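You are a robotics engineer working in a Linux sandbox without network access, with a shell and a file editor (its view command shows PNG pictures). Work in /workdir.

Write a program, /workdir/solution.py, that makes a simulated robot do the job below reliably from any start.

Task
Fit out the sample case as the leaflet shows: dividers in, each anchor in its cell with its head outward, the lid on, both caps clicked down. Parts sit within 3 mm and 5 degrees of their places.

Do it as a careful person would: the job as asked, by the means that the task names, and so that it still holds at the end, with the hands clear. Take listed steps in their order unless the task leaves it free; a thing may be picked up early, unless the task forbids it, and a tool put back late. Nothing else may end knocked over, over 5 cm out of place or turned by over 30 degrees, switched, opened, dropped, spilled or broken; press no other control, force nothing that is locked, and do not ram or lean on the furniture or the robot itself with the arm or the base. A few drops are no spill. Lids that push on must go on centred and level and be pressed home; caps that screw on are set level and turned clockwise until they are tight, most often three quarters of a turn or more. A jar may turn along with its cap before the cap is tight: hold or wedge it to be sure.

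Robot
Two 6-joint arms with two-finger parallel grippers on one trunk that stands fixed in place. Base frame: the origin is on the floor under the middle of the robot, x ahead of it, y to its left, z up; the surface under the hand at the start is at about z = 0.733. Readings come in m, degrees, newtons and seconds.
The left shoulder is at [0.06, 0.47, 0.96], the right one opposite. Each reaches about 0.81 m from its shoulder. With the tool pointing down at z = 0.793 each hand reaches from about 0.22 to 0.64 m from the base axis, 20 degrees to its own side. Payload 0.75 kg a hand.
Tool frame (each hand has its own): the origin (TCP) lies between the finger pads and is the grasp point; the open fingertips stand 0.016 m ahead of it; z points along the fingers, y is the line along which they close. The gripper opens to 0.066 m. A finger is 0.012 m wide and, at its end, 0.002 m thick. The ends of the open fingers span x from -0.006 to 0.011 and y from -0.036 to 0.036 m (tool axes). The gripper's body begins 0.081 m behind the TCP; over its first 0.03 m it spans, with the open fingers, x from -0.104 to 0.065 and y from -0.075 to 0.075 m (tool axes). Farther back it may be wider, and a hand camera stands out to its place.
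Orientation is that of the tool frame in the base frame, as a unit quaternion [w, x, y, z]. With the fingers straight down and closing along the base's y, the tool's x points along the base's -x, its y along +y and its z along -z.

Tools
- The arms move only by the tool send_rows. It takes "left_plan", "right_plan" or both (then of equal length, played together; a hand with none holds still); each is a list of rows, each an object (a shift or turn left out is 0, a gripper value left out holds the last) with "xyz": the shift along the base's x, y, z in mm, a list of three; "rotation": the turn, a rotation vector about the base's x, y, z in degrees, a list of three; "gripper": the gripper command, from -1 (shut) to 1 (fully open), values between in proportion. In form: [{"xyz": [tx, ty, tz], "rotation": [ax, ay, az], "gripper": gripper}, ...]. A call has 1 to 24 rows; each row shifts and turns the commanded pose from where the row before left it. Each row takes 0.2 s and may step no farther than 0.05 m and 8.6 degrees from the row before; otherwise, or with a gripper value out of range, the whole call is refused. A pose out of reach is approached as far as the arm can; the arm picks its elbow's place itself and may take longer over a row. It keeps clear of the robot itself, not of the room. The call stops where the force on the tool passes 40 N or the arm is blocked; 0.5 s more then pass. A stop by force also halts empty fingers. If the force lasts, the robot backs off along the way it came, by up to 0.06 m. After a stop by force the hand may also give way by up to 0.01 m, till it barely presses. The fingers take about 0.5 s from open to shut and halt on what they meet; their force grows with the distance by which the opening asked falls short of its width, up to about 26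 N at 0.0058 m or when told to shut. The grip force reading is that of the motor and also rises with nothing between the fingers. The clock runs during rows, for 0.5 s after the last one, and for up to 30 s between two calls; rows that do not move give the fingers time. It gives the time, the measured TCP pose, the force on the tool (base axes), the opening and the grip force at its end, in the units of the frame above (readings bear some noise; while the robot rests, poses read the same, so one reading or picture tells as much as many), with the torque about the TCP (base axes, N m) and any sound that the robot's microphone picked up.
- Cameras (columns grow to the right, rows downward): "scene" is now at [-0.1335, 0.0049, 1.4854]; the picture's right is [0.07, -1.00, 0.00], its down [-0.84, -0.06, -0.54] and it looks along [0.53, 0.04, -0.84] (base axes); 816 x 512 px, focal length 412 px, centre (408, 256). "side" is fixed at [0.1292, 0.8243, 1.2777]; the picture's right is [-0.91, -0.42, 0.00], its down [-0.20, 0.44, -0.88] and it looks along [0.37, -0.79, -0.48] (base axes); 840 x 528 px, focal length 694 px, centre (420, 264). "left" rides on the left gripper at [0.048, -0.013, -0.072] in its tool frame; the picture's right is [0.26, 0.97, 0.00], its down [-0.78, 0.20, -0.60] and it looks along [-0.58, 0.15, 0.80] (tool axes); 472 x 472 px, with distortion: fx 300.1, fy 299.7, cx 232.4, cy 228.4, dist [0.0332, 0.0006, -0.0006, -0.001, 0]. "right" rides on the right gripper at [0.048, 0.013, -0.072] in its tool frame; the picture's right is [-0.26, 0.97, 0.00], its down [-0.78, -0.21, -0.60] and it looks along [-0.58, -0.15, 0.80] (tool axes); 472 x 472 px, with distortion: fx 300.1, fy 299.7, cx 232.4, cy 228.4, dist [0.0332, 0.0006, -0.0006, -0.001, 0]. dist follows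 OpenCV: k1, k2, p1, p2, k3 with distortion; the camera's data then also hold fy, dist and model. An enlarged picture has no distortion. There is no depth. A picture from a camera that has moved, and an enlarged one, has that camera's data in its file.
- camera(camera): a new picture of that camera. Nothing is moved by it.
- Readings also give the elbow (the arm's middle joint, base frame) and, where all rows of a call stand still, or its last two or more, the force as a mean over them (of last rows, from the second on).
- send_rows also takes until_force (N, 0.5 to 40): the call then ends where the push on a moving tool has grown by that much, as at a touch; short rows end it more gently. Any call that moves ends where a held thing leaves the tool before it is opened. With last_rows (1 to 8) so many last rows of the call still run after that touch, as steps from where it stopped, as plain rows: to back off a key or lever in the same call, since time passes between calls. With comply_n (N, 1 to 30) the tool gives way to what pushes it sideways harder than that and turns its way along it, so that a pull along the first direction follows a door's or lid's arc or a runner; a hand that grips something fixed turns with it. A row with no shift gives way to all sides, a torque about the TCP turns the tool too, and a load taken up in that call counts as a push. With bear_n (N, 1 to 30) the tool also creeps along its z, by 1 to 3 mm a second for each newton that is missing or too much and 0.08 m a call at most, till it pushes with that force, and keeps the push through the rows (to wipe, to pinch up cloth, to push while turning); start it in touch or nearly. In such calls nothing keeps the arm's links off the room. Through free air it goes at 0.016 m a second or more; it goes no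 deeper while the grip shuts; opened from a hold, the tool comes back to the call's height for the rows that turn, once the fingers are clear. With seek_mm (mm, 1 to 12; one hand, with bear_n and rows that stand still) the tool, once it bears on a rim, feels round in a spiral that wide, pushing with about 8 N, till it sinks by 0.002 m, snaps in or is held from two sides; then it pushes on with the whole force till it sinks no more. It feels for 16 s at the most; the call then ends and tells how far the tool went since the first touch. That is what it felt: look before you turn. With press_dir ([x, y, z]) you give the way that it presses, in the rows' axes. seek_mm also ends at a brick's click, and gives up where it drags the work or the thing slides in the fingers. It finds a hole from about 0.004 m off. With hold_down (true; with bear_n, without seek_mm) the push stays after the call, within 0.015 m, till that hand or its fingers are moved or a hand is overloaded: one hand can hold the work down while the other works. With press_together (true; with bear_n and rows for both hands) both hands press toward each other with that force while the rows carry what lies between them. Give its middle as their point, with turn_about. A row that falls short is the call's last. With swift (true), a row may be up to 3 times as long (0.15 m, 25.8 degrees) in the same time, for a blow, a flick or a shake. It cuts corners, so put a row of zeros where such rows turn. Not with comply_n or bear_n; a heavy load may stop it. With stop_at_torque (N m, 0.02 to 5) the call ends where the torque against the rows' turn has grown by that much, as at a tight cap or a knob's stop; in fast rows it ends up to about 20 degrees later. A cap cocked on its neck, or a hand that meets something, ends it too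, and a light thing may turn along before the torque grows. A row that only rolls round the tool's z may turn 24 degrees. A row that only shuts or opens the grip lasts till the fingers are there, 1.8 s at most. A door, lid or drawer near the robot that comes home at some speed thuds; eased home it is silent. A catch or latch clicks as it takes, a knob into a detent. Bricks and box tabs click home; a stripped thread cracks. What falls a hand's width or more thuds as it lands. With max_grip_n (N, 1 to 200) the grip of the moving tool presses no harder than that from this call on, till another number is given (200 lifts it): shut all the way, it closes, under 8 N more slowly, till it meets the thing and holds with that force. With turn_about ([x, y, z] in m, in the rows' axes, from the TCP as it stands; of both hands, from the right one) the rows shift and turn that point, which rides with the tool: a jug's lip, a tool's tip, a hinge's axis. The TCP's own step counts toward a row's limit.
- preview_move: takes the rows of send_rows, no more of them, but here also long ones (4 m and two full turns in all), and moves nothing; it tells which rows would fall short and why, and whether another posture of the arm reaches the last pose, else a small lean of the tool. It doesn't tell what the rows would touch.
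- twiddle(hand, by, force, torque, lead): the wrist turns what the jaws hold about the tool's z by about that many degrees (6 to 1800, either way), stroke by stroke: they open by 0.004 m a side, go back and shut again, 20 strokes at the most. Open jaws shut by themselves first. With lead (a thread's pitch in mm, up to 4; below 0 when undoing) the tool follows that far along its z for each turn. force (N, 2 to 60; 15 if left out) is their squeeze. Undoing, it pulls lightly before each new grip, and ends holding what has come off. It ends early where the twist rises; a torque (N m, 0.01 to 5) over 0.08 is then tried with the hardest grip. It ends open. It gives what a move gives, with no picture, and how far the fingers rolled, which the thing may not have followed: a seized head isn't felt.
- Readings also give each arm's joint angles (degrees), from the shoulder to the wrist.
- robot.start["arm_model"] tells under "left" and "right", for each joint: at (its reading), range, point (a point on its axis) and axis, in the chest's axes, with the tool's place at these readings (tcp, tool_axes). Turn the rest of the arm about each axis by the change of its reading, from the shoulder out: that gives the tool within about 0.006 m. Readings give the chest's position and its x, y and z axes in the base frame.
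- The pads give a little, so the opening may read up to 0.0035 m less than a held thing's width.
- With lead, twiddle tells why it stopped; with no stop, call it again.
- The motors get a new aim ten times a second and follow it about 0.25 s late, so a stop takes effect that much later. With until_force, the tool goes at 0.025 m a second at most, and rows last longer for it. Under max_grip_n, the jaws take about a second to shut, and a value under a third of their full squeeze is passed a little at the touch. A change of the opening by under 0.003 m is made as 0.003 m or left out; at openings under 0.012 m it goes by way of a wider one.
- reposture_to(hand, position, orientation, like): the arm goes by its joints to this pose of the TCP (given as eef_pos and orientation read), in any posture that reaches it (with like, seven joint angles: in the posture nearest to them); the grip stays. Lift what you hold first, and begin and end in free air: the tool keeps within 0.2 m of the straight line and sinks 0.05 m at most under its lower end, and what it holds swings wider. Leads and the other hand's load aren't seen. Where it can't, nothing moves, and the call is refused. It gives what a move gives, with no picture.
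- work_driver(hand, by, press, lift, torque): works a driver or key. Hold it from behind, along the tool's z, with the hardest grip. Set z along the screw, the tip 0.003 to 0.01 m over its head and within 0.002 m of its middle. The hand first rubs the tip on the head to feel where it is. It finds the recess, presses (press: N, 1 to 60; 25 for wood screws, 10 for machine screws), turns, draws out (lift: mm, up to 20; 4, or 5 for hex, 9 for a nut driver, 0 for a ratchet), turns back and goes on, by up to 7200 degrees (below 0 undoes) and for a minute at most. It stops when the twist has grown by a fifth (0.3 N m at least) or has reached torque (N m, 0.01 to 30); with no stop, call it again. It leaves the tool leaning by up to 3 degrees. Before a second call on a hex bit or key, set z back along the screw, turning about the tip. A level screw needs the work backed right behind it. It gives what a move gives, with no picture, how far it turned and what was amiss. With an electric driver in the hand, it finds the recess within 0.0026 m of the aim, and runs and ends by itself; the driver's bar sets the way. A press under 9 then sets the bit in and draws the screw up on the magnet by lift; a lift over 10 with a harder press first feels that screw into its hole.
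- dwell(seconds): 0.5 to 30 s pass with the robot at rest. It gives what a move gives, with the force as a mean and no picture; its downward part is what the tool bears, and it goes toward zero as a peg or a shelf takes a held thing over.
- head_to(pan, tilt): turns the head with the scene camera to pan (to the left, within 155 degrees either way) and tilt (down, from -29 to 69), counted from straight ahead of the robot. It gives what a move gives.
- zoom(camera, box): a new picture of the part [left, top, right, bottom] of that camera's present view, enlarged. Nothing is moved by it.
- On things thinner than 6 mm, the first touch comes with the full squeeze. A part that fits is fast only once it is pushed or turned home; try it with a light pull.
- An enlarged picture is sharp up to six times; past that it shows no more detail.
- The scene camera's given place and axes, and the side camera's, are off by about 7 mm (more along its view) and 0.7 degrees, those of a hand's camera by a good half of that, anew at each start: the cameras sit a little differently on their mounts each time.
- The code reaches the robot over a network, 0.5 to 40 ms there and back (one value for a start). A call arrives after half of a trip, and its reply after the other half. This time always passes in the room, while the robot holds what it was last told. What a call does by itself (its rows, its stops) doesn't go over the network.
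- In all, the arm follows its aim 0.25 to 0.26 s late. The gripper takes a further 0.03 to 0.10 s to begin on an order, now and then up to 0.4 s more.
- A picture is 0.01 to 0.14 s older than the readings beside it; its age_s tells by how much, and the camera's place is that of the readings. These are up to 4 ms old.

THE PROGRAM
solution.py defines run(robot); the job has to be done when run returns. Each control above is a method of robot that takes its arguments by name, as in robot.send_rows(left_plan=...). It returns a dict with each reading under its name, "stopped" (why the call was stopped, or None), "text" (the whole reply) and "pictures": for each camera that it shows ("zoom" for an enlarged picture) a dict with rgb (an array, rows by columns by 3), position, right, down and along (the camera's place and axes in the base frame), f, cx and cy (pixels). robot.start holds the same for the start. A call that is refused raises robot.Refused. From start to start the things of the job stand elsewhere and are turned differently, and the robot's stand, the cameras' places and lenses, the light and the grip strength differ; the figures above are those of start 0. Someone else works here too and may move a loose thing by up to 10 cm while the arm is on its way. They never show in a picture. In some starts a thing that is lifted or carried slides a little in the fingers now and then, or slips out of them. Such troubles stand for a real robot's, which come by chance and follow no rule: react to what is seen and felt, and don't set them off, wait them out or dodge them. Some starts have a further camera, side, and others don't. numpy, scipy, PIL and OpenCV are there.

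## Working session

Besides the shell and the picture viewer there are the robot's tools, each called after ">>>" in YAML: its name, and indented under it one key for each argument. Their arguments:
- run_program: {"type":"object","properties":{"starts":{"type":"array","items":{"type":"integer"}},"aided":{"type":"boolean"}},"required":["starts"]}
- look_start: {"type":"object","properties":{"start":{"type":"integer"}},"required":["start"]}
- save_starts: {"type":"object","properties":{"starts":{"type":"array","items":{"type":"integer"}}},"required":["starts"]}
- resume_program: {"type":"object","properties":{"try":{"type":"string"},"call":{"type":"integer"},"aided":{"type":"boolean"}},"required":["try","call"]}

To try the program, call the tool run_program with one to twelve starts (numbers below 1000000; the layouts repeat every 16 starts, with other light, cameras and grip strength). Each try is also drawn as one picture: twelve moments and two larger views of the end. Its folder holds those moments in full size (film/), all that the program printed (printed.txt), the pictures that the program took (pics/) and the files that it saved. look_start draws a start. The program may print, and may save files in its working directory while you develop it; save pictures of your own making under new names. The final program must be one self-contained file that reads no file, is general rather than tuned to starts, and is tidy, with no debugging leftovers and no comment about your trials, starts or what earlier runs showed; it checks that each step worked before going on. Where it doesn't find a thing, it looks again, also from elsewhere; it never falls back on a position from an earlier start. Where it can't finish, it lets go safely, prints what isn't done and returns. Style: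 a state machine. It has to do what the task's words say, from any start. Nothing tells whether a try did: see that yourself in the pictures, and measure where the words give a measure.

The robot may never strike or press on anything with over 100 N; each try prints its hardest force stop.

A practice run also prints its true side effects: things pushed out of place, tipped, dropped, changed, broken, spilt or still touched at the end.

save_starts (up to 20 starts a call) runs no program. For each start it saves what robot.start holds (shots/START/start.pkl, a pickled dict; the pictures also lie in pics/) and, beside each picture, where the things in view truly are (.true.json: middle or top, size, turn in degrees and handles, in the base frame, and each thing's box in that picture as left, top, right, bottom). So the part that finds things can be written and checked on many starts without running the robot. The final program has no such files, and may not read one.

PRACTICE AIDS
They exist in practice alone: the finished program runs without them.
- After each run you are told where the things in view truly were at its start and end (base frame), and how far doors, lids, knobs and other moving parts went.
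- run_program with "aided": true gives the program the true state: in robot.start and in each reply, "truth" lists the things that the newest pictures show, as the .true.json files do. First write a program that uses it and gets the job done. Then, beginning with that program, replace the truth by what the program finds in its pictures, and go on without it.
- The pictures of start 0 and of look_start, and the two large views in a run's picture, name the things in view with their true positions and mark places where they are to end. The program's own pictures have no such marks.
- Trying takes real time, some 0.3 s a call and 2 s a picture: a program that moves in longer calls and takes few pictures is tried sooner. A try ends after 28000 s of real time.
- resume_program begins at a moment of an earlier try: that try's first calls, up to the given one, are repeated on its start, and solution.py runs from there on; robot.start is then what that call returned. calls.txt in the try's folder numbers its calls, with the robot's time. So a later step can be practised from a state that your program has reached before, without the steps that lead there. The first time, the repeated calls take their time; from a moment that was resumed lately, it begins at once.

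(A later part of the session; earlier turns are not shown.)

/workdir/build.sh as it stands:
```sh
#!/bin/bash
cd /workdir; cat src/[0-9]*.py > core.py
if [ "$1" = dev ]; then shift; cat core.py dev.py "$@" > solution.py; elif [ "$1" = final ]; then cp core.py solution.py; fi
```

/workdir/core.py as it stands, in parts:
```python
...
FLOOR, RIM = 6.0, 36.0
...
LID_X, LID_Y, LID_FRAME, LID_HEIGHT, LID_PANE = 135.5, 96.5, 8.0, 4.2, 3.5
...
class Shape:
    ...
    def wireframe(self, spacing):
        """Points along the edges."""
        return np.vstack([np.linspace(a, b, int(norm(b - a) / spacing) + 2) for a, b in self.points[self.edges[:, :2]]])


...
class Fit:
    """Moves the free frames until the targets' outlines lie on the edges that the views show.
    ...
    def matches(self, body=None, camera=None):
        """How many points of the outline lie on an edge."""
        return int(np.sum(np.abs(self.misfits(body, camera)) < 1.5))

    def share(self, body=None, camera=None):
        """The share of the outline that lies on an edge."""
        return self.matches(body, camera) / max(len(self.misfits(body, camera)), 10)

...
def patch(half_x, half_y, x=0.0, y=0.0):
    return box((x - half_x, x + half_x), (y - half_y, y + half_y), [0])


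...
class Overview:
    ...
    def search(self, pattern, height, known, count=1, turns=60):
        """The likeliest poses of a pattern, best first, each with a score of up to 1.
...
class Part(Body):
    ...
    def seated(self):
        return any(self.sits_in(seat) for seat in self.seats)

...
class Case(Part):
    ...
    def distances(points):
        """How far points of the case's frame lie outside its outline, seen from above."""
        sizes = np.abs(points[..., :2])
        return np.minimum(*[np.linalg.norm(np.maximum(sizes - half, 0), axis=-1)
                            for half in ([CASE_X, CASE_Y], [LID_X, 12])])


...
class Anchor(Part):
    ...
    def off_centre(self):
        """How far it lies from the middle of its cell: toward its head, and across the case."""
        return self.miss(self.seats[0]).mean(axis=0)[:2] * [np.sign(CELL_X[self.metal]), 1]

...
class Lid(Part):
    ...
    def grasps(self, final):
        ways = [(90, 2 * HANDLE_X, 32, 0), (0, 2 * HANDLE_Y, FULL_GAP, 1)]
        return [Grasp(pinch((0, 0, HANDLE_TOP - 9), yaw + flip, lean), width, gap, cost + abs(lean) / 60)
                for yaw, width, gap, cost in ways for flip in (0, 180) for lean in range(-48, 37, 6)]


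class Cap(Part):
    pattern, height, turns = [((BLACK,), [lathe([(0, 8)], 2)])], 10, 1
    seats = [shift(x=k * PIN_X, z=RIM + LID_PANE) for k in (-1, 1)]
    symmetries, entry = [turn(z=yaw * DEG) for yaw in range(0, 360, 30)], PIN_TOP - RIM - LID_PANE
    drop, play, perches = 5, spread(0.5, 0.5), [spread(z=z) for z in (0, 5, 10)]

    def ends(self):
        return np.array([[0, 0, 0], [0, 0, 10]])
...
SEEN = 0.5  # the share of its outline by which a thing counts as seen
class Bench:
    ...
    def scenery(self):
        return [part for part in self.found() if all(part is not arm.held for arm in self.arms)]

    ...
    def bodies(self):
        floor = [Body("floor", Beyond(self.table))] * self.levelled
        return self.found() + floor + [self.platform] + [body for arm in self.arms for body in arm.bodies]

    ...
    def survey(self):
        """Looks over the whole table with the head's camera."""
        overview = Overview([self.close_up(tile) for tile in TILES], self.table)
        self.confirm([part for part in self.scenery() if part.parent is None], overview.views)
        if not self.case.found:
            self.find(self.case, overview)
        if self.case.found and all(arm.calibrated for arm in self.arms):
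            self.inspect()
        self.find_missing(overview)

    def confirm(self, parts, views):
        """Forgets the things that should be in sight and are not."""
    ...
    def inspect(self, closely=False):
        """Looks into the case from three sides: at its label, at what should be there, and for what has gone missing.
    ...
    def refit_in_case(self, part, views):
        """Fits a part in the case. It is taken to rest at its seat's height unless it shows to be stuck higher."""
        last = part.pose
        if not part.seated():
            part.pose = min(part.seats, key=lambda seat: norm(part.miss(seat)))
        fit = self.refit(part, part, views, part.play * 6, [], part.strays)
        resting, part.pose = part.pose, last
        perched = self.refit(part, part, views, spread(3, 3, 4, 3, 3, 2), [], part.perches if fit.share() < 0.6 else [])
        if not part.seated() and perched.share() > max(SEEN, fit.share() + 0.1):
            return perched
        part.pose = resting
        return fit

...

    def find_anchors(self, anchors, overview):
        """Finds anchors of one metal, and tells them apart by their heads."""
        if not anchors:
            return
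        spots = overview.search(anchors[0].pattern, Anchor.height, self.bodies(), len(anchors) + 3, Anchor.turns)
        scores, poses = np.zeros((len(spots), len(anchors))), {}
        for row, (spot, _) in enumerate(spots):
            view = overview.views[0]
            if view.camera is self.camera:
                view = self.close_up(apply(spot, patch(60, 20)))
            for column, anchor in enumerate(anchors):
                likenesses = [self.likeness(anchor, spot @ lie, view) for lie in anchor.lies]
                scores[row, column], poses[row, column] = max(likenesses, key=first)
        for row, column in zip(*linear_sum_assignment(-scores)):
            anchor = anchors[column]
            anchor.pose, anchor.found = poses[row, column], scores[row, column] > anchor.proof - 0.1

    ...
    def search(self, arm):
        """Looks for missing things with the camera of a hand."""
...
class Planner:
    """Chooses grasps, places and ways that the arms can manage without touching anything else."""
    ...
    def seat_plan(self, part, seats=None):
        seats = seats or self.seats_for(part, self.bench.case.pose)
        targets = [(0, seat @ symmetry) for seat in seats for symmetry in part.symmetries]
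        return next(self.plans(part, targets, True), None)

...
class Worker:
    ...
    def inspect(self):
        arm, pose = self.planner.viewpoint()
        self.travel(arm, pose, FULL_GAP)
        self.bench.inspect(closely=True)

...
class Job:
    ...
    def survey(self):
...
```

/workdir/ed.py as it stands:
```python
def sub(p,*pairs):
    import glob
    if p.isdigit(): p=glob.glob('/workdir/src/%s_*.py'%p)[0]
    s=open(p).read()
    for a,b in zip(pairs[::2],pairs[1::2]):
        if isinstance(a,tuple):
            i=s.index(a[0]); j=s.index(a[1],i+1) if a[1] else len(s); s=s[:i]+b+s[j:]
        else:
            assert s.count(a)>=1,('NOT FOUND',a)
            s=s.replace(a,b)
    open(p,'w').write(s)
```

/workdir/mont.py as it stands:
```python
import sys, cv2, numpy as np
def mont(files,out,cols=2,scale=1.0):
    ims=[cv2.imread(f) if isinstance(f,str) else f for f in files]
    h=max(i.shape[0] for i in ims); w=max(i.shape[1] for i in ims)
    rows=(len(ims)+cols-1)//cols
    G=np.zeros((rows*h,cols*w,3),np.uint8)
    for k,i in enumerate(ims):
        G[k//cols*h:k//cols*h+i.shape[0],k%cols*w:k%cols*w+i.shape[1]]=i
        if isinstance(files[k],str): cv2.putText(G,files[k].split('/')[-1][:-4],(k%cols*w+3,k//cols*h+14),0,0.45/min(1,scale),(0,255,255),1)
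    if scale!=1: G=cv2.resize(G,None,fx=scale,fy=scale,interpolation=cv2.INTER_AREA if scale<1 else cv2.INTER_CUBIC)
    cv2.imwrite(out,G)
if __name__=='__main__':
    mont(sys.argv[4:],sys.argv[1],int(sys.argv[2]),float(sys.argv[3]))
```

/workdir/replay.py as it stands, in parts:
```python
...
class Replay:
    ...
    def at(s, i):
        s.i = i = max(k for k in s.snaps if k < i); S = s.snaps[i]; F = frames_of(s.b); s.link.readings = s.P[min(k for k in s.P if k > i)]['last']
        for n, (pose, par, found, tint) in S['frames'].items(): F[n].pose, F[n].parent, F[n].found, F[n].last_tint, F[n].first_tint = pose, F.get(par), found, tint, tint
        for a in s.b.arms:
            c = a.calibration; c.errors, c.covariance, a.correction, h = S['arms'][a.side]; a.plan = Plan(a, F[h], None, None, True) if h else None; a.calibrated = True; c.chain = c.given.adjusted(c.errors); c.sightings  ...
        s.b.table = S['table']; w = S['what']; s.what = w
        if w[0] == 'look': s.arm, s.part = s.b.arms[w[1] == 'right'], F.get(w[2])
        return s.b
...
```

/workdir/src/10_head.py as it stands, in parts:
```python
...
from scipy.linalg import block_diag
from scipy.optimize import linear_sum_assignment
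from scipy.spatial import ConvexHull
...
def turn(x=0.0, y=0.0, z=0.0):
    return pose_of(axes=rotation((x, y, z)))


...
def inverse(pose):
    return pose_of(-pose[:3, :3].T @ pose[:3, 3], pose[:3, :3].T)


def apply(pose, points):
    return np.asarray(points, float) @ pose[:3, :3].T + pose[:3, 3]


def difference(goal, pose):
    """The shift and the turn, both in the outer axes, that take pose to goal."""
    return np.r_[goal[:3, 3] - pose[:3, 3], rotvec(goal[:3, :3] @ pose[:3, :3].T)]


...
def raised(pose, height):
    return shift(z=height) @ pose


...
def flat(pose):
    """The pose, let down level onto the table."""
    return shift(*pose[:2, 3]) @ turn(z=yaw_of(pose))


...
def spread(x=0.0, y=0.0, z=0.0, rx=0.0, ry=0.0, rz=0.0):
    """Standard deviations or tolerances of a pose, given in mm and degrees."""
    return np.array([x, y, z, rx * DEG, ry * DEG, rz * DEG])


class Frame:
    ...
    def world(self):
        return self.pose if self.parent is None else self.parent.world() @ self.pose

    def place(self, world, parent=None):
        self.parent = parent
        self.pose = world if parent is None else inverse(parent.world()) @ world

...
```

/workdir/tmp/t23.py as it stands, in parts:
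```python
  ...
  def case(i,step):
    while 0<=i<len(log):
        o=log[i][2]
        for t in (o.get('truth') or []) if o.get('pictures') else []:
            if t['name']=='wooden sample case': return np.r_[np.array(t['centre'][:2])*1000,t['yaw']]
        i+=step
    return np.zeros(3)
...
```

```bash
cd /workdir && cat src/30_vision.py && sed -n 1,218p src/20_models.py | grep -n "def lid_shape" -A22 && sed -n 1,60p src/20_models.py | grep -n "RIM\|PIN\|LID" 
```

```text
# --------------------------------------------------------------------------------------------- vision

# Per colour, counted from the table's green: mean log(red / green), log(blue / green) and log(brightness),
# their standard deviations, and the correlation of the first two.
PALETTE = np.array([
    [0.00, 0.00, -0.10, 0.032, 0.042, 0.35, -0.45],
    [0.46, -0.29, -0.42, 0.065, 0.080, 0.40, -0.3],
    [0.04, 0.29, -0.70, 0.045, 0.060, 0.35, -0.6],
    [1.00, -0.08, -0.55, 0.200, 0.070, 0.40, -0.2],
    [0.15, 0.025, -0.05, 0.040, 0.040, 0.45, -0.4],
    [0.12, 0.10, -1.05, 0.045, 0.055, 0.30, -0.3],
    [0.27, -0.14, 0.00, 0.070, 0.070, 0.40, -0.5],
    [0.085, 0.12, 0.15, 0.045, 0.045, 0.38, 0.1],
    [0.45, -0.93, -0.45, 0.140, 0.250, 0.45, -0.7],
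    [0.335, -0.215, -0.75, 0.045, 0.055, 0.35, -0.4],
    [0.11, 0.07, 0.35, 0.045, 0.050, 0.35, -0.3],
])
# In the case's narrow cells there is deep shade, and the metals mirror the wood.
CELL_PALETTE = PALETTE.copy()
CELL_PALETTE[[FELT, WHITE, GOLD, SILVER]] = [
    [0.14, 0.16, -1.80, 0.070, 0.080, 0.45, -0.6],
    [0.19, 0.03, -0.60, 0.050, 0.040, 0.30, -0.4],
    [0.62, -0.55, -0.45, 0.090, 0.120, 0.35, -0.7],
    [0.30, -0.10, -0.20, 0.110, 0.120, 0.35, -0.85],
]
# The lid's pane lays a grey veil over what is behind it.
PANE_PALETTE = PALETTE.copy()
PANE_PALETTE[[TABLE, WOOD, FELT, RED, WHITE, GOLD, SILVER, BRASS, RACK]] = [
    [0.03, 0.08, -0.25, 0.045, 0.045, 0.25, -0.3],
    [0.20, 0.02, -0.38, 0.050, 0.050, 0.22, -0.5],
    [0.09, 0.10, -0.52, 0.030, 0.045, 0.18, -0.5],
    [0.43, 0.04, -0.20, 0.120, 0.045, 0.25, 0.0],
    [0.08, 0.08, -0.10, 0.030, 0.045, 0.35, -0.5],
    [0.18, -0.05, -0.05, 0.040, 0.055, 0.25, -0.5],
    [0.03, 0.12, 0.20, 0.040, 0.055, 0.30, -0.5],
    [0.27, -0.20, -0.30, 0.060, 0.150, 0.25, -0.5],
    [0.20, 0.00, -0.35, 0.050, 0.055, 0.25, -0.5],
]
EDGE_MARGIN = 3  # pixels from an edge at which the colours of its sides are read
EDGE_DOUBT = 2.2, 1.1  # in pixels and in mm, for a point whose neighbours share its errors
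CLOSE_RANGE = 140.0  # nearer to a camera than this, a misfit of a pixel counts for less
MIRROR_DEPTH = 6  # pixels along its outline in which silver may mirror the table


def tints(rgb):
    """log(red / green), log(blue / green) and log(brightness)."""
    logs = np.log(rgb + 8.0)
    return np.stack([logs[..., 0] - logs[..., 1], logs[..., 2] - logs[..., 1],
                     np.log(rgb.mean(axis=-1) + 8.0)], axis=-1)


def unlikeness(tint, colour):
    """The squared distance of tints from a row of a palette, in standard deviations."""
    model = colour.astype(np.float32)
    z, rho = (tint - model[..., :3]) / model[..., 3:6], model[..., 6]
    return (z[..., 0] ** 2 - 2 * rho * z[..., 0] * z[..., 1] + z[..., 1] ** 2) / (1 - rho ** 2) + z[..., 2] ** 2


class Camera(Frame):
    """A camera's frame (x right, y down, z ahead) and the tint in which it sees the table."""

    def __init__(self, name, picture, pose, parent=None):
        super().__init__(pose, parent)
        self.name, self.f = name, picture["f"]
        self.centre = np.array([picture["cx"], picture["cy"]])
        self.size = np.array(picture["rgb"].shape[1::-1])
        self.first_tint = self.last_tint = None

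    def table_tint(self, rgb):
        """In the first picture, the commonest of the greenest tints; later on, the one that is nearest to the last."""
        tint = tints(cv2.resize(rgb, None, fx=0.125, fy=0.125, interpolation=cv2.INTER_AREA)).reshape(-1, 3)
        tint = tint[tint[:, 2] >= min(np.log(45), tint[:, 2].max())]
        purple, guess = tint[:, 0] + tint[:, 1], self.last_tint
        if guess is None:
            guesses = tint[purple < np.percentile(purple, 5) + 0.06][::8]
            counts = (np.linalg.norm(guesses[:, None, :2] - tint[:, :2], axis=2) < 0.02).sum(axis=1)
            self.first_tint = guess = guesses[np.argmax(counts)]
        tint = tint[np.abs(purple - self.first_tint[:2].sum()) < 0.09]
        for radius in (0.05, 0.03):
            near = np.linalg.norm(tint[:, :2] - guess[:2], axis=1) < radius
            if near.sum() > 60:
                guess = np.median(tint[near], axis=0)
        self.last_tint = guess
        return guess

    def box_around(self, points):
        """The part of the camera's full view that holds the points, or None if they are out of view."""
        local = apply(inverse(self.world()), points)
        pixels = local[:, :2] / np.maximum(local[:, 2:], 10) * self.f + self.centre
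        low, high = np.maximum(pixels.min(axis=0), 0), np.minimum(pixels.max(axis=0), self.size)
        if np.any(high <= low):
            return None
        half = self.size * np.max(np.r_[(high - low) / self.size, 1 / 6]) / 2
        middle = np.clip((low + high) / 2, half, self.size - half)
        return [int(round(v)) for v in np.r_[middle - half, middle + half]]


def given_pose(picture):
    """The camera's pose in the base frame, as the robot tells it."""
    axes = np.column_stack([picture["right"], picture["down"], picture["along"]])
    return pose_of(np.array(picture["position"]) * 1000, Rotation.from_matrix(axes).as_matrix())


class View:
    """A picture without distortion, and the camera that took it."""

    def __init__(self, camera, picture):
        self.camera, self.f = camera, picture["f"]
        self.centre = np.array([picture["cx"], picture["cy"]]) - 0.5
        self.rgb = cv2.GaussianBlur(np.asarray(picture["rgb"], np.float32), (0, 0), 0.7)
        self.size = np.array(self.rgb.shape[1::-1])
        self.table_tint = camera.table_tint(self.rgb)

    def tints(self, rgb):
        return tints(rgb) - self.table_tint.astype(np.float32)

    def pixels(self, local):
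        return local[..., :2] / np.maximum(local[..., 2:], 1e-3) * self.f + self.centre

    def project(self, points):
        return self.pixels(apply(inverse(self.camera.world()), points))

    def scale_at(self, body):
        """About how many pixels a mm of a body takes up."""
        return self.f / max(norm(body.world()[:3, 3] - self.camera.world()[:3, 3]), 90)

    def rays(self, pixels):
        return np.column_stack([(pixels - self.centre) / self.f, np.ones(len(pixels))])

    def contains(self, pixels, margin=0):
        return np.all((pixels >= margin) & (pixels <= self.size - 1 - margin), axis=-1)

    def sample(self, pixels):
        pixels = pixels.astype(np.float32)
        return cv2.remap(self.rgb, pixels[..., 0], pixels[..., 1], cv2.INTER_LINEAR, borderMode=cv2.BORDER_REPLICATE)

    def cast(self, pixels, bodies):
        """The depth and the colour that the models predict at the pixels, and whether that lies behind a pane."""
        rays, eye = self.rays(pixels), self.camera.world()
        depth, colour, pane_depth = np.full(len(rays), np.inf), np.full(len(rays), TABLE), np.inf
        for body in bodies:
            local = inverse(body.world()) @ eye
            its_depth, its_colour = body.shape.hit(local[:3, 3], rays @ local[:3, :3].T)
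            nearer = its_depth < depth
            depth[nearer], colour[nearer] = its_depth[nearer], its_colour[nearer]
            if body.pane:
                pane_depth = body.pane.hit(local[:3, 3], rays @ local[:3, :3].T)[0]
        return depth, colour, pane_depth < depth

    def mismatch(self, body, points, bodies):
        """The share of some points in and around a body that are hidden, or show the table for it or it for that."""
        local = apply(inverse(self.camera.world()), points)
        pixels, own = self.pixels(local), body.shape.colours[0]
        tint = self.tints(self.sample(pixels[None]))[0]
        bare = unlikeness(tint, PALETTE[TABLE]) < unlikeness(tint, PALETTE[own])
        hidden = ~self.contains(pixels) | (self.cast(pixels, [b for b in bodies if b is not body])[0] < local[:, 2])
        return np.mean(hidden | (self.cast(pixels, [body])[1] == np.where(bare, own, TABLE)))

    def silhouette(self, body, count):
        """Points spread along the silhouettes of a body's pieces (camera frame), and their outward normals."""
        shape, local = body.shape, inverse(self.camera.world()) @ body.world()
        facing = shape.planes @ inverse(local)[:, 3] > 0
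        edges = shape.edges[facing[shape.edges[:, 2]] != facing[shape.edges[:, 3]]]
        a, b = apply(local, shape.points[edges[:, 0]]), apply(local, shape.points[edges[:, 1]])
        across = np.cross(a, b)
        across *= -np.sign(np.sum(across * apply(local, shape.middles[edges[:, 4]]), axis=1))[:, None]
        low, high = (5 - self.centre) / self.f, (self.size - 6 - self.centre) / self.f
        walls = np.array([[1, 0, -low[0]], [0, 1, -low[1]], [-1, 0, high[0]], [0, -1, high[1]]])
        at_a, rate = a @ walls.T, (b - a) @ walls.T + 1e-12
        begin = np.maximum(np.where(rate > 0, -at_a / rate, 0).max(axis=1), 0)
        end = np.minimum(np.where(rate < 0, -at_a / rate, 1).min(axis=1), 1)
        seen = end > begin
        a, b, across = (a + (b - a) * begin[:, None])[seen], (a + (b - a) * end[:, None])[seen], across[seen]
        lengths = np.linalg.norm(self.pixels(b) - self.pixels(a), axis=1)
        spacing, ends = max(3.0, lengths.sum() / count), np.cumsum(lengths)
        marks = np.arange(spacing / 2, lengths.sum() - 1e-6, spacing)
        edge = np.searchsorted(ends, marks)
        share = ((ends[edge] - marks) / lengths[edge])[:, None]
        weight_a, weight_b = share / a[edge, 2:], (1 - share) / b[edge, 2:]
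        normals = across[edge, :2] / (np.linalg.norm(across[edge, :2], axis=1, keepdims=True) + 1e-12)
        return (a[edge] * weight_a + b[edge] * weight_b) / (weight_a + weight_b), normals


class Outline:
    """The places where a view should show a body's edge, and the matching edges that it shows near them."""

    def __init__(self, view, body, bodies, reach):
        self.view, self.body, self.reach = view, body, int(np.ceil(reach))
        local, normals = view.silhouette(body, 1600 if len(body.shape.pieces) > 20 else 450)
        pixels = view.pixels(local)
        probes = [pixels + normals * offset for offset in (-EDGE_MARGIN, 0.4, EDGE_MARGIN + 1)]
        depth, colour, veiled = (v.reshape(3, -1) for v in view.cast(np.vstack(probes), bodies))
        keep = ((depth[1] > local[:, 2] * (1 - 2 / view.f) - 0.5) & (colour[1] == colour[2])
                & (colour[0] != colour[2]) & np.isin(colour[0], body.shape.colours) & np.all(colour != UNKNOWN, axis=0))
        self.points = apply(inverse(body.world()) @ view.camera.world(), local[keep])
        self.pixels, self.normals = pixels[keep], normals[keep]
        self.colours, self.veiled = colour[::2, keep, None], veiled[::2, keep, None, None]
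        self.count = int(keep.sum())
        self.offsets, self.quality = self.find_edges() if self.count else (None, None)
        self.misfit = np.full(self.count, np.inf)

    def find_edges(self):
        """Along each normal, the offsets of the three likeliest edges, and how likely they are."""
        margin, depth = EDGE_MARGIN, MIRROR_DEPTH if SILVER in self.body.shape.colours else 0
        steps = np.arange(-self.reach - margin - depth, self.reach + margin + 1)
        line = self.pixels[:, None] + steps[None, :, None] * self.normals[:, None]
        along = (self.normals[:, ::-1] * [1, -1])[:, None]
        rgb = np.mean([self.view.sample(line + along * k) for k in (-1.5, 0, 1.5)], axis=0)
        tint = self.view.tints(rgb)
        plain, in_cell = (unlikeness(tint, np.where(self.veiled, PANE_PALETTE[self.colours], palette[self.colours]))
                          for palette in (PALETTE, CELL_PALETTE))
        as_inside, as_outside = np.minimum(plain, in_cell + 2)
        inward = 1 / (1 + ((as_inside + 3) / (as_outside + 3)) ** 2)
        within, without = inward / (1 + (as_inside / 30) ** 2), (1 - inward) / (1 + (as_outside / 30) ** 2)
        match = (np.max([within[:, k:k + 2 * self.reach + 1] for k in range(depth + 1)], axis=0)
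                 * without[:, depth + 2 * margin:])
        change = rgb[:, depth + 2:] - rgb[:, depth:-2]
        change = np.linalg.norm(change - 0.7 * change.mean(axis=2, keepdims=True), axis=2)
        before, here, after = (change[:, margin - 1 + k:change.shape[1] - margin + 1 + k] for k in (-1, 0, 1))
        score = match * ((here >= before) & (here > after)) * here / (here + 6)
        best = np.argsort(-score, axis=1)[:, :3]
        fraction = (after - before) / (2 * np.maximum(2 * here - before - after, 1e-6))
        return best - self.reach + np.take_along_axis(fraction, best, 1), np.take_along_axis(score, best, 1)

    def common_shift(self):
        """The offsets along the normals under the one shift in the picture that suits the most edges."""
        width = max(1.5, self.reach / 7)
        steps = np.arange(-7, 8) * self.reach / 7
        shifts = np.array([s for s in itertools.product(steps, steps) if norm(s) <= self.reach + 0.1])
        offsets = shifts @ self.normals.T
        votes = (self.quality / (1 + ((self.offsets - offsets[..., None]) / width) ** 2)).max(axis=2).sum(axis=1)
        return offsets[np.argmax(votes * (1 - 0.15 * np.linalg.norm(shifts, axis=1) / self.reach))]

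    def equations(self, frames, width, expected=0.0):
        """The misfits in pixels, their weights, and how they change with small motions of the frames."""
        view, eye = self.view, self.view.camera.world()
        world = apply(self.body.world(), self.points)
        local = apply(inverse(eye), world)
        misfits = self.offsets - np.sum((view.pixels(local) - self.pixels) * self.normals, axis=1)[:, None]
        weights = self.quality * (self.quality > 0.08) / (1 + ((misfits.T - expected).T / width) ** 2) ** 2
        pick = np.arange(self.count), weights.argmax(axis=1)
        self.misfit = np.where(weights[pick] > 0, misfits[pick] * np.minimum(local[:, 2] / CLOSE_RANGE, 1), np.inf)
        slope = np.column_stack([self.normals, -np.sum(self.normals * local[:, :2], axis=1) / local[:, 2]])
        slope = (slope * view.f / local[:, 2:]) @ eye[:3, :3].T
        rows = np.zeros((self.count, 6 * len(frames)))
        for i, frame in enumerate(frames):
            sign = (frame in self.body.lineage()) - (frame in view.camera.lineage())
            if sign:
                pose = frame.world()
                rows[:, 6 * i:6 * i + 3] = sign * slope @ pose[:3, :3]
                rows[:, 6 * i + 3:6 * i + 6] = sign * np.cross(world - pose[:3, 3], slope) @ pose[:3, :3]
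        variance = EDGE_DOUBT[0] ** 2 + (EDGE_DOUBT[1] * view.scale_at(self.body)) ** 2
        return misfits[pick], weights[pick] / variance, rows


class Fit:
    """Moves the free frames until the targets' outlines lie on the edges that the views show.

    free gives for each such frame how far it may be off, as standard deviations in its level axes.
    bodies are all that may be in the pictures. reach is how far off an edge is sought, in mm at the target.
    """

    def __init__(self, views, targets, bodies, free, reach):
        self.frames = list(free)
        self.before = [frame.pose for frame in self.frames]
        self.stiffness = block_diag(*[frame.level_axes().T @ np.diag(1 / np.maximum(free[frame], 1e-5) ** 2)
                                      @ frame.level_axes() for frame in self.frames])
        self.information = self.stiffness
        reaches = [reach]
        while reaches[-1] > 1.6:
            reaches.append(reaches[-1] / 3)
        for stage, distance in enumerate(reaches):
            outlines = (Outline(view, body, bodies, np.clip(distance * view.scale_at(body), 4, 70))
                        for view in views for body in targets)
            self.outlines = [outline for outline in outlines if outline.count >= 4]
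            if stage == 0 and reach > 2:
                self.step(0.3, [outline.common_shift() for outline in self.outlines])
            for width in (0.4, 0.25, 0.15, 0.1):
                self.step(width)

    def step(self, width, expected=None):
        local = [difference(inverse(before) @ frame.pose, np.eye(4)) for frame, before in zip(self.frames, self.before)]
        matrix, vector = self.stiffness.copy(), -self.stiffness @ np.concatenate(local)
        for i, outline in enumerate(self.outlines):
            misfits, weights, rows = outline.equations(self.frames, max(1.2, width * outline.reach),
                                                       0.0 if expected is None else expected[i])
            matrix += rows.T @ (rows * weights[:, None])
            vector += rows.T @ (weights * misfits)
        self.information = matrix
        for frame, change in zip(self.frames, np.linalg.solve(matrix, vector).reshape(-1, 6)):
            frame.pose = frame.pose @ moved(np.eye(4), change)

    def misfits(self, body=None, camera=None):
        return np.concatenate([np.zeros(0)] + [o.misfit for o in self.outlines
                                               if body in (None, o.body) and camera in (None, o.view.camera)])

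    def matches(self, body=None, camera=None):
        """How many points of the outline lie on an edge."""
        return int(np.sum(np.abs(self.misfits(body, camera)) < 1.5))

    def share(self, body=None, camera=None):
        """The share of the outline that lies on an edge."""
        return self.matches(body, camera) / max(len(self.misfits(body, camera)), 10)

    def covariance(self, frame):
        at = 6 * self.frames.index(frame)
        return np.linalg.inv(self.information)[at:at + 6, at:at + 6]

    def undo(self):
        for frame, pose in zip(self.frames, self.before):
            frame.pose = pose


139:def lid_shape():
140-    pieces = [(BLACK, box((-HANDLE_X, HANDLE_X), (-HANDLE_Y, HANDLE_Y), (LID_PANE, HANDLE_TOP)))]
141-    for s in (-1, 1):
142-        pieces.append((RED, box((-LID_X, LID_X), (s * (LID_Y - LID_FRAME), s * LID_Y), (0, LID_HEIGHT))))
143-        pieces += [(RED, box((s * (LID_X - LID_FRAME), s * LID_X), (t * 14, t * LID_Y), (0, LID_HEIGHT)))
144-                   for t in (-1, 1)]
145-    return Shape(pieces)
146-
147-
148-def cap_shape():
149-    return Shape([(BLACK, lathe([(0, CAP_RADIUS), (CAP_HEIGHT - 2.5, CAP_RADIUS), (CAP_HEIGHT, 7)], 2, 32))])
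150-
151-
152-def anchor_shape(metal, head):
153-    """An anchor along x, with its middle at the origin and its head toward +x."""
154-    at, tail = WASHER_AT[head], -49.5 if head in ("eye", "hook") else -49.0
155-    solids = [lathe([(tail, SLEEVE_RADIUS), (tail + 12, 5.5)], 0),
156-              lathe([(tail + 12, SLEEVE_RADIUS), (at, SLEEVE_RADIUS)], 0)]
157-    if head == "countersunk":
158-        solids.append(lathe([(at - 6, SLEEVE_RADIUS), (at, WASHER_RADIUS), (at + 2, WASHER_RADIUS)], 0))
159-    else:
160-        solids += [lathe([(at, WASHER_RADIUS), (at + 2.2, WASHER_RADIUS)], 0),
161-                   lathe([(at + 2.2, 9.0), (at + 10, 9.0)], 0, 12)]
6:FLOOR, RIM = 6.0, 36.0
7:PIN_X, PIN_TOP = 125.7, 49.7
11:LID_X, LID_Y, LID_FRAME, LID_HEIGHT, LID_PANE = 135.5, 96.5, 8.0, 4.2, 3.5
```

```bash
cd /workdir && sed -n 1,20p src/20_models.py && grep -n "" runs/066_start307/calls.txt | sed -n 1040,1062p | cut -c1-150; grep -n "Setback\|SURVEY\|Giving\|SEAT \|ASIDE" runs/066_start307/printed.txt | tail -32 | cut -c1-200; cat pics.py
```

```text
# --------------------------------------------------------------------------------------------- models

TABLE, WOOD, FELT, RED, WHITE, BLACK, GOLD, SILVER, BRASS, RACK, PAPER, UNKNOWN = range(12)

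CASE_X, CASE_Y, WALL = 117.5, 96.5, 8.0
FLOOR, RIM = 6.0, 36.0
PIN_X, PIN_TOP = 125.7, 49.7
CROSS_HALF, LONG_HALF, DIVIDER_HEIGHT = 91.0, 112.0, 29.0
GROOVES = (-54.0, -18.0, 18.0, 54.0)
RACK_PITCH, RACK_FLOOR = 26.0, 9.0
LID_X, LID_Y, LID_FRAME, LID_HEIGHT, LID_PANE = 135.5, 96.5, 8.0, 4.2, 3.5
HANDLE_X, HANDLE_Y, HANDLE_TOP = 5.9, 30.0, 22.7
CAP_RADIUS, CAP_HEIGHT = 10.0, 17.7
SLEEVE_RADIUS, WASHER_RADIUS = 7.0, 12.0
FINGERTIP, FULL_GAP = 16.0, 66.0
USUAL_TABLE_HEIGHT = 733.0

# The leaflet's plan, seen from the labelled side: x to the right, y to the back.
CELL_X = {GOLD: -55.5, SILVER: 55.5}
CELL_Y = {"eye": 72.0, "hook": 36.0, "dome": 0.0, "stud": -36.0, "countersunk": -72.0}
1040:1040 1496.4 s zoom
1041:1041 1498.1 s send_rows
1042:1042 1500.0 s send_rows
1043:1043 1502.2 s send_rows
1044:1044 1507.6 s send_rows
1045:1045 1513.0 s send_rows
1046:1046 1516.8 s send_rows
1047:1047 1522.0 s send_rows
1048:1048 1522.0 s zoom
1049:1049 1522.0 s zoom
1050:1050 1522.0 s zoom
1051:1051 1522.0 s zoom
1052:1052 1522.1 s zoom
1053:1053 1522.1 s zoom
1054:1054 1522.7 s zoom
1055:1055 1522.9 s zoom
1056:1056 1523.9 s zoom
1057:1057 1547.5 s send_rows
1058:1058 1552.8 s send_rows
1059:1059 1558.0 s send_rows
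1060:1060 1558.0 s zoom
1061:1061 1558.0 s zoom
1062:1062 1558.2 s zoom
722:Setback: no hand reaches the lid.
726:1144 1724 SURVEY missing [] case [349.  28.] -92 True -91.0
731:Setback: no hand reaches the lid.
735:1159 1761 SURVEY missing [] case [349.  28.] -92 True -91.0
736:1159 1761 SEAT long divider 3 left [-0. -0.] roll -0
748:Setback: the left hand is held back.
753:1187 1809 SURVEY missing [] case [349.  28.] -92 True -91.0
758:Setback: no hand reaches the lid.
762:1202 1846 SURVEY missing [] case [349.  28.] -92 True -91.0
763:1202 1846 SEAT long divider 3 left [-0. -0.] roll -0
773:Setback: the left hand is held back.
778:1227 1892 SURVEY missing [] case [350.  28.] -92 True -91.0
783:Setback: no hand reaches the lid.
787:1242 1928 SURVEY missing [] case [350.  28.] -92 True -91.0
792:Setback: no hand reaches the lid.
796:1257 1964 SURVEY missing [] case [350.  28.] -92 True -91.0
797:1257 1964 SEAT long divider 4 left [10.  0.] roll -0
807:Setback: the left hand is held back.
812:1283 2016 SURVEY missing [] case [350.  28.] -92 True -91.0
813:1283 2016 SEAT long divider 4 left [-10.  -0.] roll -0
824:Setback: the left hand is held back.
829:1309 2060 SURVEY missing [] case [350.  28.] -92 True -91.0
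834:Setback: no hand reaches the lid.
838:1324 2096 SURVEY missing [] case [350.  28.] -92 True -91.0
839:1324 2096 SEAT long divider 4 left [-0.  0.] roll -0
849:Setback: the left hand is held back.
854:1350 2151 SURVEY missing [] case [350.  28.] -92 True -91.0
859:Setback: no hand reaches the lid.
863:1365 2187 SURVEY missing [] case [350.  28.] -92 True -91.0
868:Setback: no hand reaches the lid.
872:1380 2222 SURVEY missing [] case [350.  28.] -92 True -91.0
877:Giving up: could not set aside the lid.
import sys,data,subprocess
log,P=data.load('runs/'+sys.argv[1]); P={o['i']:o for o in P}
k=[k for k in P[min(P)] if 'file' in k or 'path' in k][0]
fs=[P[int(i)][k] for i in sys.argv[4:] if int(i) in P]
subprocess.run(['./py','mont.py','tmp/m.png',sys.argv[2],sys.argv[3],*fs])
```

```bash
cd /workdir && grep -n "" runs/066_start307/calls.txt | sed -n 1060,1075p | cut -c1-60 | tr '\n' ';'; ./py pics.py 066_start307 2 0.7 1061 1066 1067 1068
```

```text
1060:1060 1558.0 s zoom;1061:1061 1558.0 s zoom;1062:1062 1558.2 s zoom;1063:1063 1563.7 s send_rows;1064:1064 1565.6 s send_rows;1065:1065 1567.5 s send_rows;1066:1066 1569.5 s send_rows;1067:1067 1571.6 s send_rows;1068:1068 1577.1 s send_rows;1069:1069 1582.2 s send_rows;1070:1070 1582.2 s zoom;1071:1071 1582.2 s zoom;1072:1072 1582.3 s zoom;1073:1073 1582.3 s zoom;1074:1074 1582.3 s zoom;1075:1075 1582.3 s zoom;
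```

View /workdir/tmp/m.png

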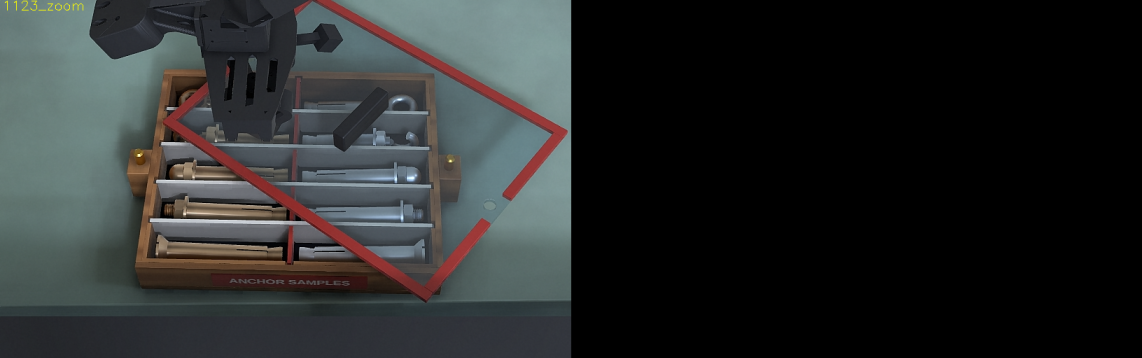

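```bash
cd /workdir && cat > tmp/e1.py <<'EOF'
from ed import sub
sub('10', 'from scipy.optimize import linear_sum_assignment', 'from scipy.optimize import linear_sum_assignment, linprog')
sub('70', '''                for yaw, width, gap, cost in ways for flip in (0, 180) for lean in range(-48, 37, 6)]
''', '''                for yaw, width, gap, cost in ways for flip in (0, 180) for lean in range(-48, 37, 6)]

    def rest_on(self, points):
        """Lets it down until it lies on the table or on those of the points that are under it."""
        level = flat(self.world())
        points = apply(inverse(level), points)
        x, y, z = np.vstack([patch(LID_X, LID_Y), points[np.all(np.abs(points[:, :2]) < [LID_X, LID_Y], axis=1)]]).T
        height, along, across = linprog([1, 0, 0], -np.column_stack([np.ones(len(x)), x, y]), -z, bounds=(None, None)).x
        self.place(raised(level, height) @ turn(x=np.arctan(across), y=-np.arctan(along)))
''')
sub('80', '''        if self.case.found and all(arm.calibrated for arm in self.arms):
            self.inspect()
''', '''        if self.case.found and all(arm.calibrated for arm in self.arms):
            if not self.lid.found:
                self.find_fallen_lid(overview)
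            self.inspect()
''', '''    def find_anchors(self, anchors, overview):''', '''    def find_fallen_lid(self, overview):
        """Seeks the lid also where it would lie on other things or lean on them."""
        lid, results = self.lid, [(0.6, self.lid.pose, self.lid.parent, False)]
        supports = np.vstack([part.shape.wireframe(4) for part in self.scenery()])
        for height in (lid.height, RIM):
            for spot, _ in overview.search(lid.pattern, height, [], 2, lid.turns):
                lid.place(spot)
                for reach in (25, 12, 8, 4):
                    lid.rest_on(supports)
                    fit = Fit(overview.views, [lid], self.bodies() + [lid], {lid: spread(8, 8, rz=6)}, reach)
                if Case.distances(apply(inverse(self.case.world()) @ lid.pose, lid.bounds)).min() == 0:
                    lid.place(lid.pose, self.case)
                results.append((fit.share() * (fit.matches() > 100), lid.pose, lid.parent, True))
        _, lid.pose, lid.parent, lid.found = max(results, key=first)

    def find_anchors(self, anchors, overview):''')
EOF
./py tmp/e1.py && ./build.sh && cat > tmp/t96.py <<'EOF'
from replay import *
import time
np.set_printoptions(precision=1,suppress=True,linewidth=200)
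R=Replay('runs/066_start307')
print([(i,s['what']) for i,s in R.snaps.items() if 1035<i<1075])
b=R.at(1048); b.levelled=True; b.label_seen=True
print(R.i, b.lid.found)
of=Fit.__init__
def ni(s,views,targets,*a):
    of(s,views,targets,*a)
    if targets==[b.lid]: print('  fit',len(views),a[-1],'%.2f'%s.share(),s.matches(),difference(b.lid.world(),np.eye(4))/U if 'U' in globals() else difference(b.lid.world(),np.eye(4))/spread(1,1,1,1,1,1))
Fit.__init__=ni
t=time.time(); b.survey(); print(time.time()-t)
print(b.lid.found,b.lid.parent,difference(b.lid.pose,np.eye(4))/spread(1,1,1,1,1,1))
print([p.name for p in b.kit if not p.seated()], [a.off_centre() for a in b.anchors])
P=Planner(b); p=P.seat_plan(b.lid); print(p and (p.arm.side,p.grasp.cost))
EOF
./py tmp/t96.py
```

```text
[(1038, ('look', 'right', 'lid', (), {})), (1047, ('survey',)), (1053, ('inspect',)), (1059, ('look', 'left', 'long divider 3', (), {})), (1069, ('survey',))]
1047 False
  fit 6 25 0.67 332 [414.  -32.1  -0.   -0.    0.   53.2]
  fit 6 12 0.68 333 [414.  -32.1  -0.    0.    0.   53.2]
  fit 6 8 0.67 331 [414.1 -32.   -0.    0.    0.   53.2]
  fit 6 4 0.67 330 [414.1 -32.   -0.    0.    0.   53.2]
  fit 6 25 0.27 344 [ 555.5 -151.7    0.    -0.     0.    53.2]
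  fit 6 12 0.27 345 [ 555.5 -151.7    0.    -0.    -0.    53.2]
  fit 6 8 0.27 344 [ 555.5 -151.7    0.    -0.    -0.    53.2]
  fit 6 4 0.27 345 [ 555.5 -151.7    0.    -0.    -0.    53.2]
  fit 6 25 0.67 330 [413.9 -32.2   0.   -0.    0.   53.2]
  fit 6 12 0.68 333 [414.  -32.1  -0.    0.    0.   53.2]
  fit 6 8 0.67 331 [414.1 -32.   -0.    0.    0.   53.2]
  fit 6 4 0.67 330 [414.1 -32.   -0.    0.    0.   53.2]
  fit 6 25 0.27 346 [ 555.5 -151.8    0.     0.     0.    53.2]
  fit 6 12 0.27 344 [ 555.5 -151.7    0.    -0.    -0.    53.2]
  fit 6 8 0.27 345 [ 555.5 -151.7    0.    -0.    -0.    53.2]
  fit 6 4 0.27 345 [ 555.5 -151.7    0.    -0.    -0.    53.2]
  fit 3 5 0.11 94 [345.9  28.8  36.    0.    0.  -91.6]
  fit 3 3 0.10 84 [345.7  28.8  36.    0.    0.  -91.5]
  fit 3 5 0.10 89 [346.1  36.   36.    0.    0.  -91.6]
  fit 3 3 0.10 81 [345.9  36.1  36.    0.    0.  -91.5]
  fit 3 5 0.08 70 [345.7  23.7  36.    0.    0.  -91.5]
  fit 3 3 0.08 73 [345.6  24.2  36.    0.    0.  -91.5]
  fit 3 5 0.28 146 [412.6 -33.1  -0.1  -0.   -1.2  53.9]
  fit 3 3 0.28 145 [412.  -33.2   0.3  -0.   -1.2  53.9]
  fit 3 5 0.28 146 [412.6 -33.1  -0.1  -0.   -1.2  53.9]
  fit 3 3 0.28 145 [412.  -33.2   0.3  -0.   -1.2  53.9]
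  fit 3 5 0.27 163 [411.8 -34.9   6.    4.    0.5  54.1]
  fit 3 3 0.27 168 [411.2 -35.2   7.2   4.3   0.8  54.1]
  fit 3 5 0.27 164 [414.  -32.2   6.7   3.5   2.6  52.7]
  fit 3 3 0.27 167 [413.7 -32.8   6.8   3.7   2.4  52.9]
  fit 3 5 0.08 55 [413.3 -32.8  11.5   0.5   3.1  51.8]
  fit 3 3 0.08 56 [413.5 -32.1  11.5   0.3   3.4  51.5]
23.541836261749268
True <core.Case object at 0x7fd1717f5010> [ 0.  -3.4 36.  -0.  -0.  -0. ]
['long divider 4', 'lid', 'first cap', 'second cap'] [array([0.4, 0.1]), array([0.9, 0.4]), array([-0.3,  0.6]), array([-0.7,  0.8]), array([0.6, 0.2]), array([-0.5, -1.5]), array([-0.6, -0.6]), array([0. , 0.4]), array([0.4, 0.1]), array([0.2, 0.6])]
('left', 0.0)
```

```bash
cd /workdir && cat > tmp/e1.py <<'EOF'
from ed import sub
sub('80', '[part.shape.wireframe(4) for part in self.scenery()]', '[apply(part.world(), part.shape.wireframe(4)) for part in self.scenery()]',
'''        last = part.pose
        if not part.seated():
''', '''        last, was_seated = part.pose, part.seated()
        if not was_seated:
''', '''        part.pose = resting
        return fit''', '''        part.pose = resting if was_seated or fit.share() > SEEN / 2 else last
        return fit''')
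EOF
./py tmp/e1.py && ./build.sh && ./py tmp/t96.py
```

```text
[(1038, ('look', 'right', 'lid', (), {})), (1047, ('survey',)), (1053, ('inspect',)), (1059, ('look', 'left', 'long divider 3', (), {})), (1069, ('survey',))]
1047 False
  fit 6 25 0.47 310 [390.6 -27.   41.7   3.9   7.7  49.1]
  fit 6 12 0.46 309 [387.8 -28.1  43.8   3.8   7.7  49.1]
  fit 6 8 0.49 319 [386.4 -29.4  44.2   3.8   7.7  49. ]
  fit 6 4 0.48 318 [386.3 -29.3  44.4   3.8   7.7  49. ]
  fit 6 25 0.27 344 [ 555.5 -151.7    0.    -0.     0.    53.2]
  fit 6 12 0.27 345 [ 555.5 -151.7    0.    -0.    -0.    53.2]
  fit 6 8 0.27 344 [ 555.5 -151.7    0.    -0.    -0.    53.2]
  fit 6 4 0.27 345 [ 555.5 -151.7    0.    -0.    -0.    53.2]
  fit 6 25 0.49 324 [386.4 -29.4  44.6   4.1   7.5  49.3]
  fit 6 12 0.48 317 [386.4 -29.3  44.4   3.8   7.7  49.1]
  fit 6 8 0.49 319 [386.3 -29.3  44.4   3.8   7.7  49. ]
  fit 6 4 0.48 318 [386.3 -29.2  44.4   3.8   7.7  49. ]
  fit 6 25 0.27 346 [ 555.5 -151.8    0.     0.     0.    53.2]
  fit 6 12 0.27 344 [ 555.5 -151.7    0.    -0.    -0.    53.2]
  fit 6 8 0.27 345 [ 555.5 -151.7    0.    -0.    -0.    53.2]
  fit 6 4 0.27 345 [ 555.5 -151.7    0.    -0.    -0.    53.2]
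  fit 3 5 0.11 98 [345.9  28.8  36.    0.    0.  -91.7]
  fit 3 3 0.09 83 [345.7  28.8  36.    0.    0.  -91.5]
  fit 3 5 0.10 89 [346.1  36.   36.    0.    0.  -91.6]
  fit 3 3 0.10 80 [345.9  36.1  36.    0.    0.  -91.5]
  fit 3 5 0.09 78 [345.8  23.6  36.    0.    0.  -91.6]
  fit 3 3 0.08 71 [345.6  24.1  36.    0.    0.  -91.5]
  fit 3 5 0.17 164 [348.5  28.4  36.   -1.5   1.9 -91.3]
  fit 3 3 0.17 164 [348.6  28.3  36.2  -1.5   2.  -91.3]
  fit 3 5 0.17 164 [348.5  28.4  36.   -1.5   1.9 -91.3]
  fit 3 3 0.17 164 [348.6  28.3  36.2  -1.5   2.  -91.3]
  fit 3 5 0.11 103 [346.9  27.1  39.9  -2.4  -1.6 -91.1]
  fit 3 3 0.12 111 [346.7  25.7  39.1  -3.2  -1.2 -91.4]
  fit 3 5 0.10 95 [347.2  28.6  39.6   0.6   2.9 -91.8]
  fit 3 3 0.12 107 [347.   27.6  38.6  -0.8   2.9 -90.8]
  fit 3 5 0.09 83 [348.9  28.9  50.5  -0.7  -0.3 -91.5]
  fit 3 3 0.11 104 [349.1  30.4  50.3  -1.   -1.  -91.6]
  fit 6 25 0.68 333 [414.  -32.1  -0.    0.    0.   53.2]
  fit 6 12 0.68 333 [414.  -32.1  -0.    0.    0.   53.2]
  fit 6 4 0.67 331 [414.1 -32.   -0.    0.    0.   53.2]
  fit 6 25 0.27 344 [ 555.5 -151.7    0.     0.    -0.    53.2]
  fit 6 12 0.27 344 [ 555.5 -151.7    0.     0.    -0.    53.2]
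  fit 6 4 0.27 345 [ 555.5 -151.7    0.    -0.    -0.    53.2]
  fit 6 25 0.26 140 [ 242.6 -189.2    0.     0.     0.   140.5]
  fit 6 12 0.26 140 [ 242.5 -189.2    0.     0.     0.   140.5]
  fit 6 4 0.26 139 [ 242.5 -189.2    0.    -0.     0.   140.5]
  fit 6 25 0.00 0 [ 315.  -647.5    0.     0.     0.    90. ]
  fit 6 12 0.00 0 [ 315.  -647.5    0.     0.     0.    90. ]
  fit 6 4 0.00 0 [ 315.  -647.5    0.     0.     0.    90. ]
  fit 6 25 0.00 0 [ 425.  -647.5    0.     0.     0.    90. ]
  fit 6 12 0.00 0 [ 425.  -647.5    0.    -0.    -0.    90. ]
  fit 6 4 0.00 0 [ 425.  -647.5    0.    -0.    -0.    90. ]
  fit 6 25 0.00 0 [317.5 575.    0.    0.    0.   90. ]
  fit 6 12 0.00 0 [317.5 575.    0.    0.    0.   90. ]
  fit 6 4 0.00 0 [317.5 575.    0.    0.    0.   90. ]
25.92802882194519
True None [414.1 -32.   -0.    0.    0.   53.2]
['long divider 3', 'long divider 4', 'lid', 'first cap', 'second cap'] [array([0.3, 0.1]), array([0.9, 0.4]), array([-0.3,  0.6]), array([-0.7,  0.8]), array([0.6, 0.2]), array([-0.6, -1.3]), array([-0.6, -0.5]), array([0. , 0.4]), array([0.4, 0.1]), array([0.2, 0.6])]
None
```

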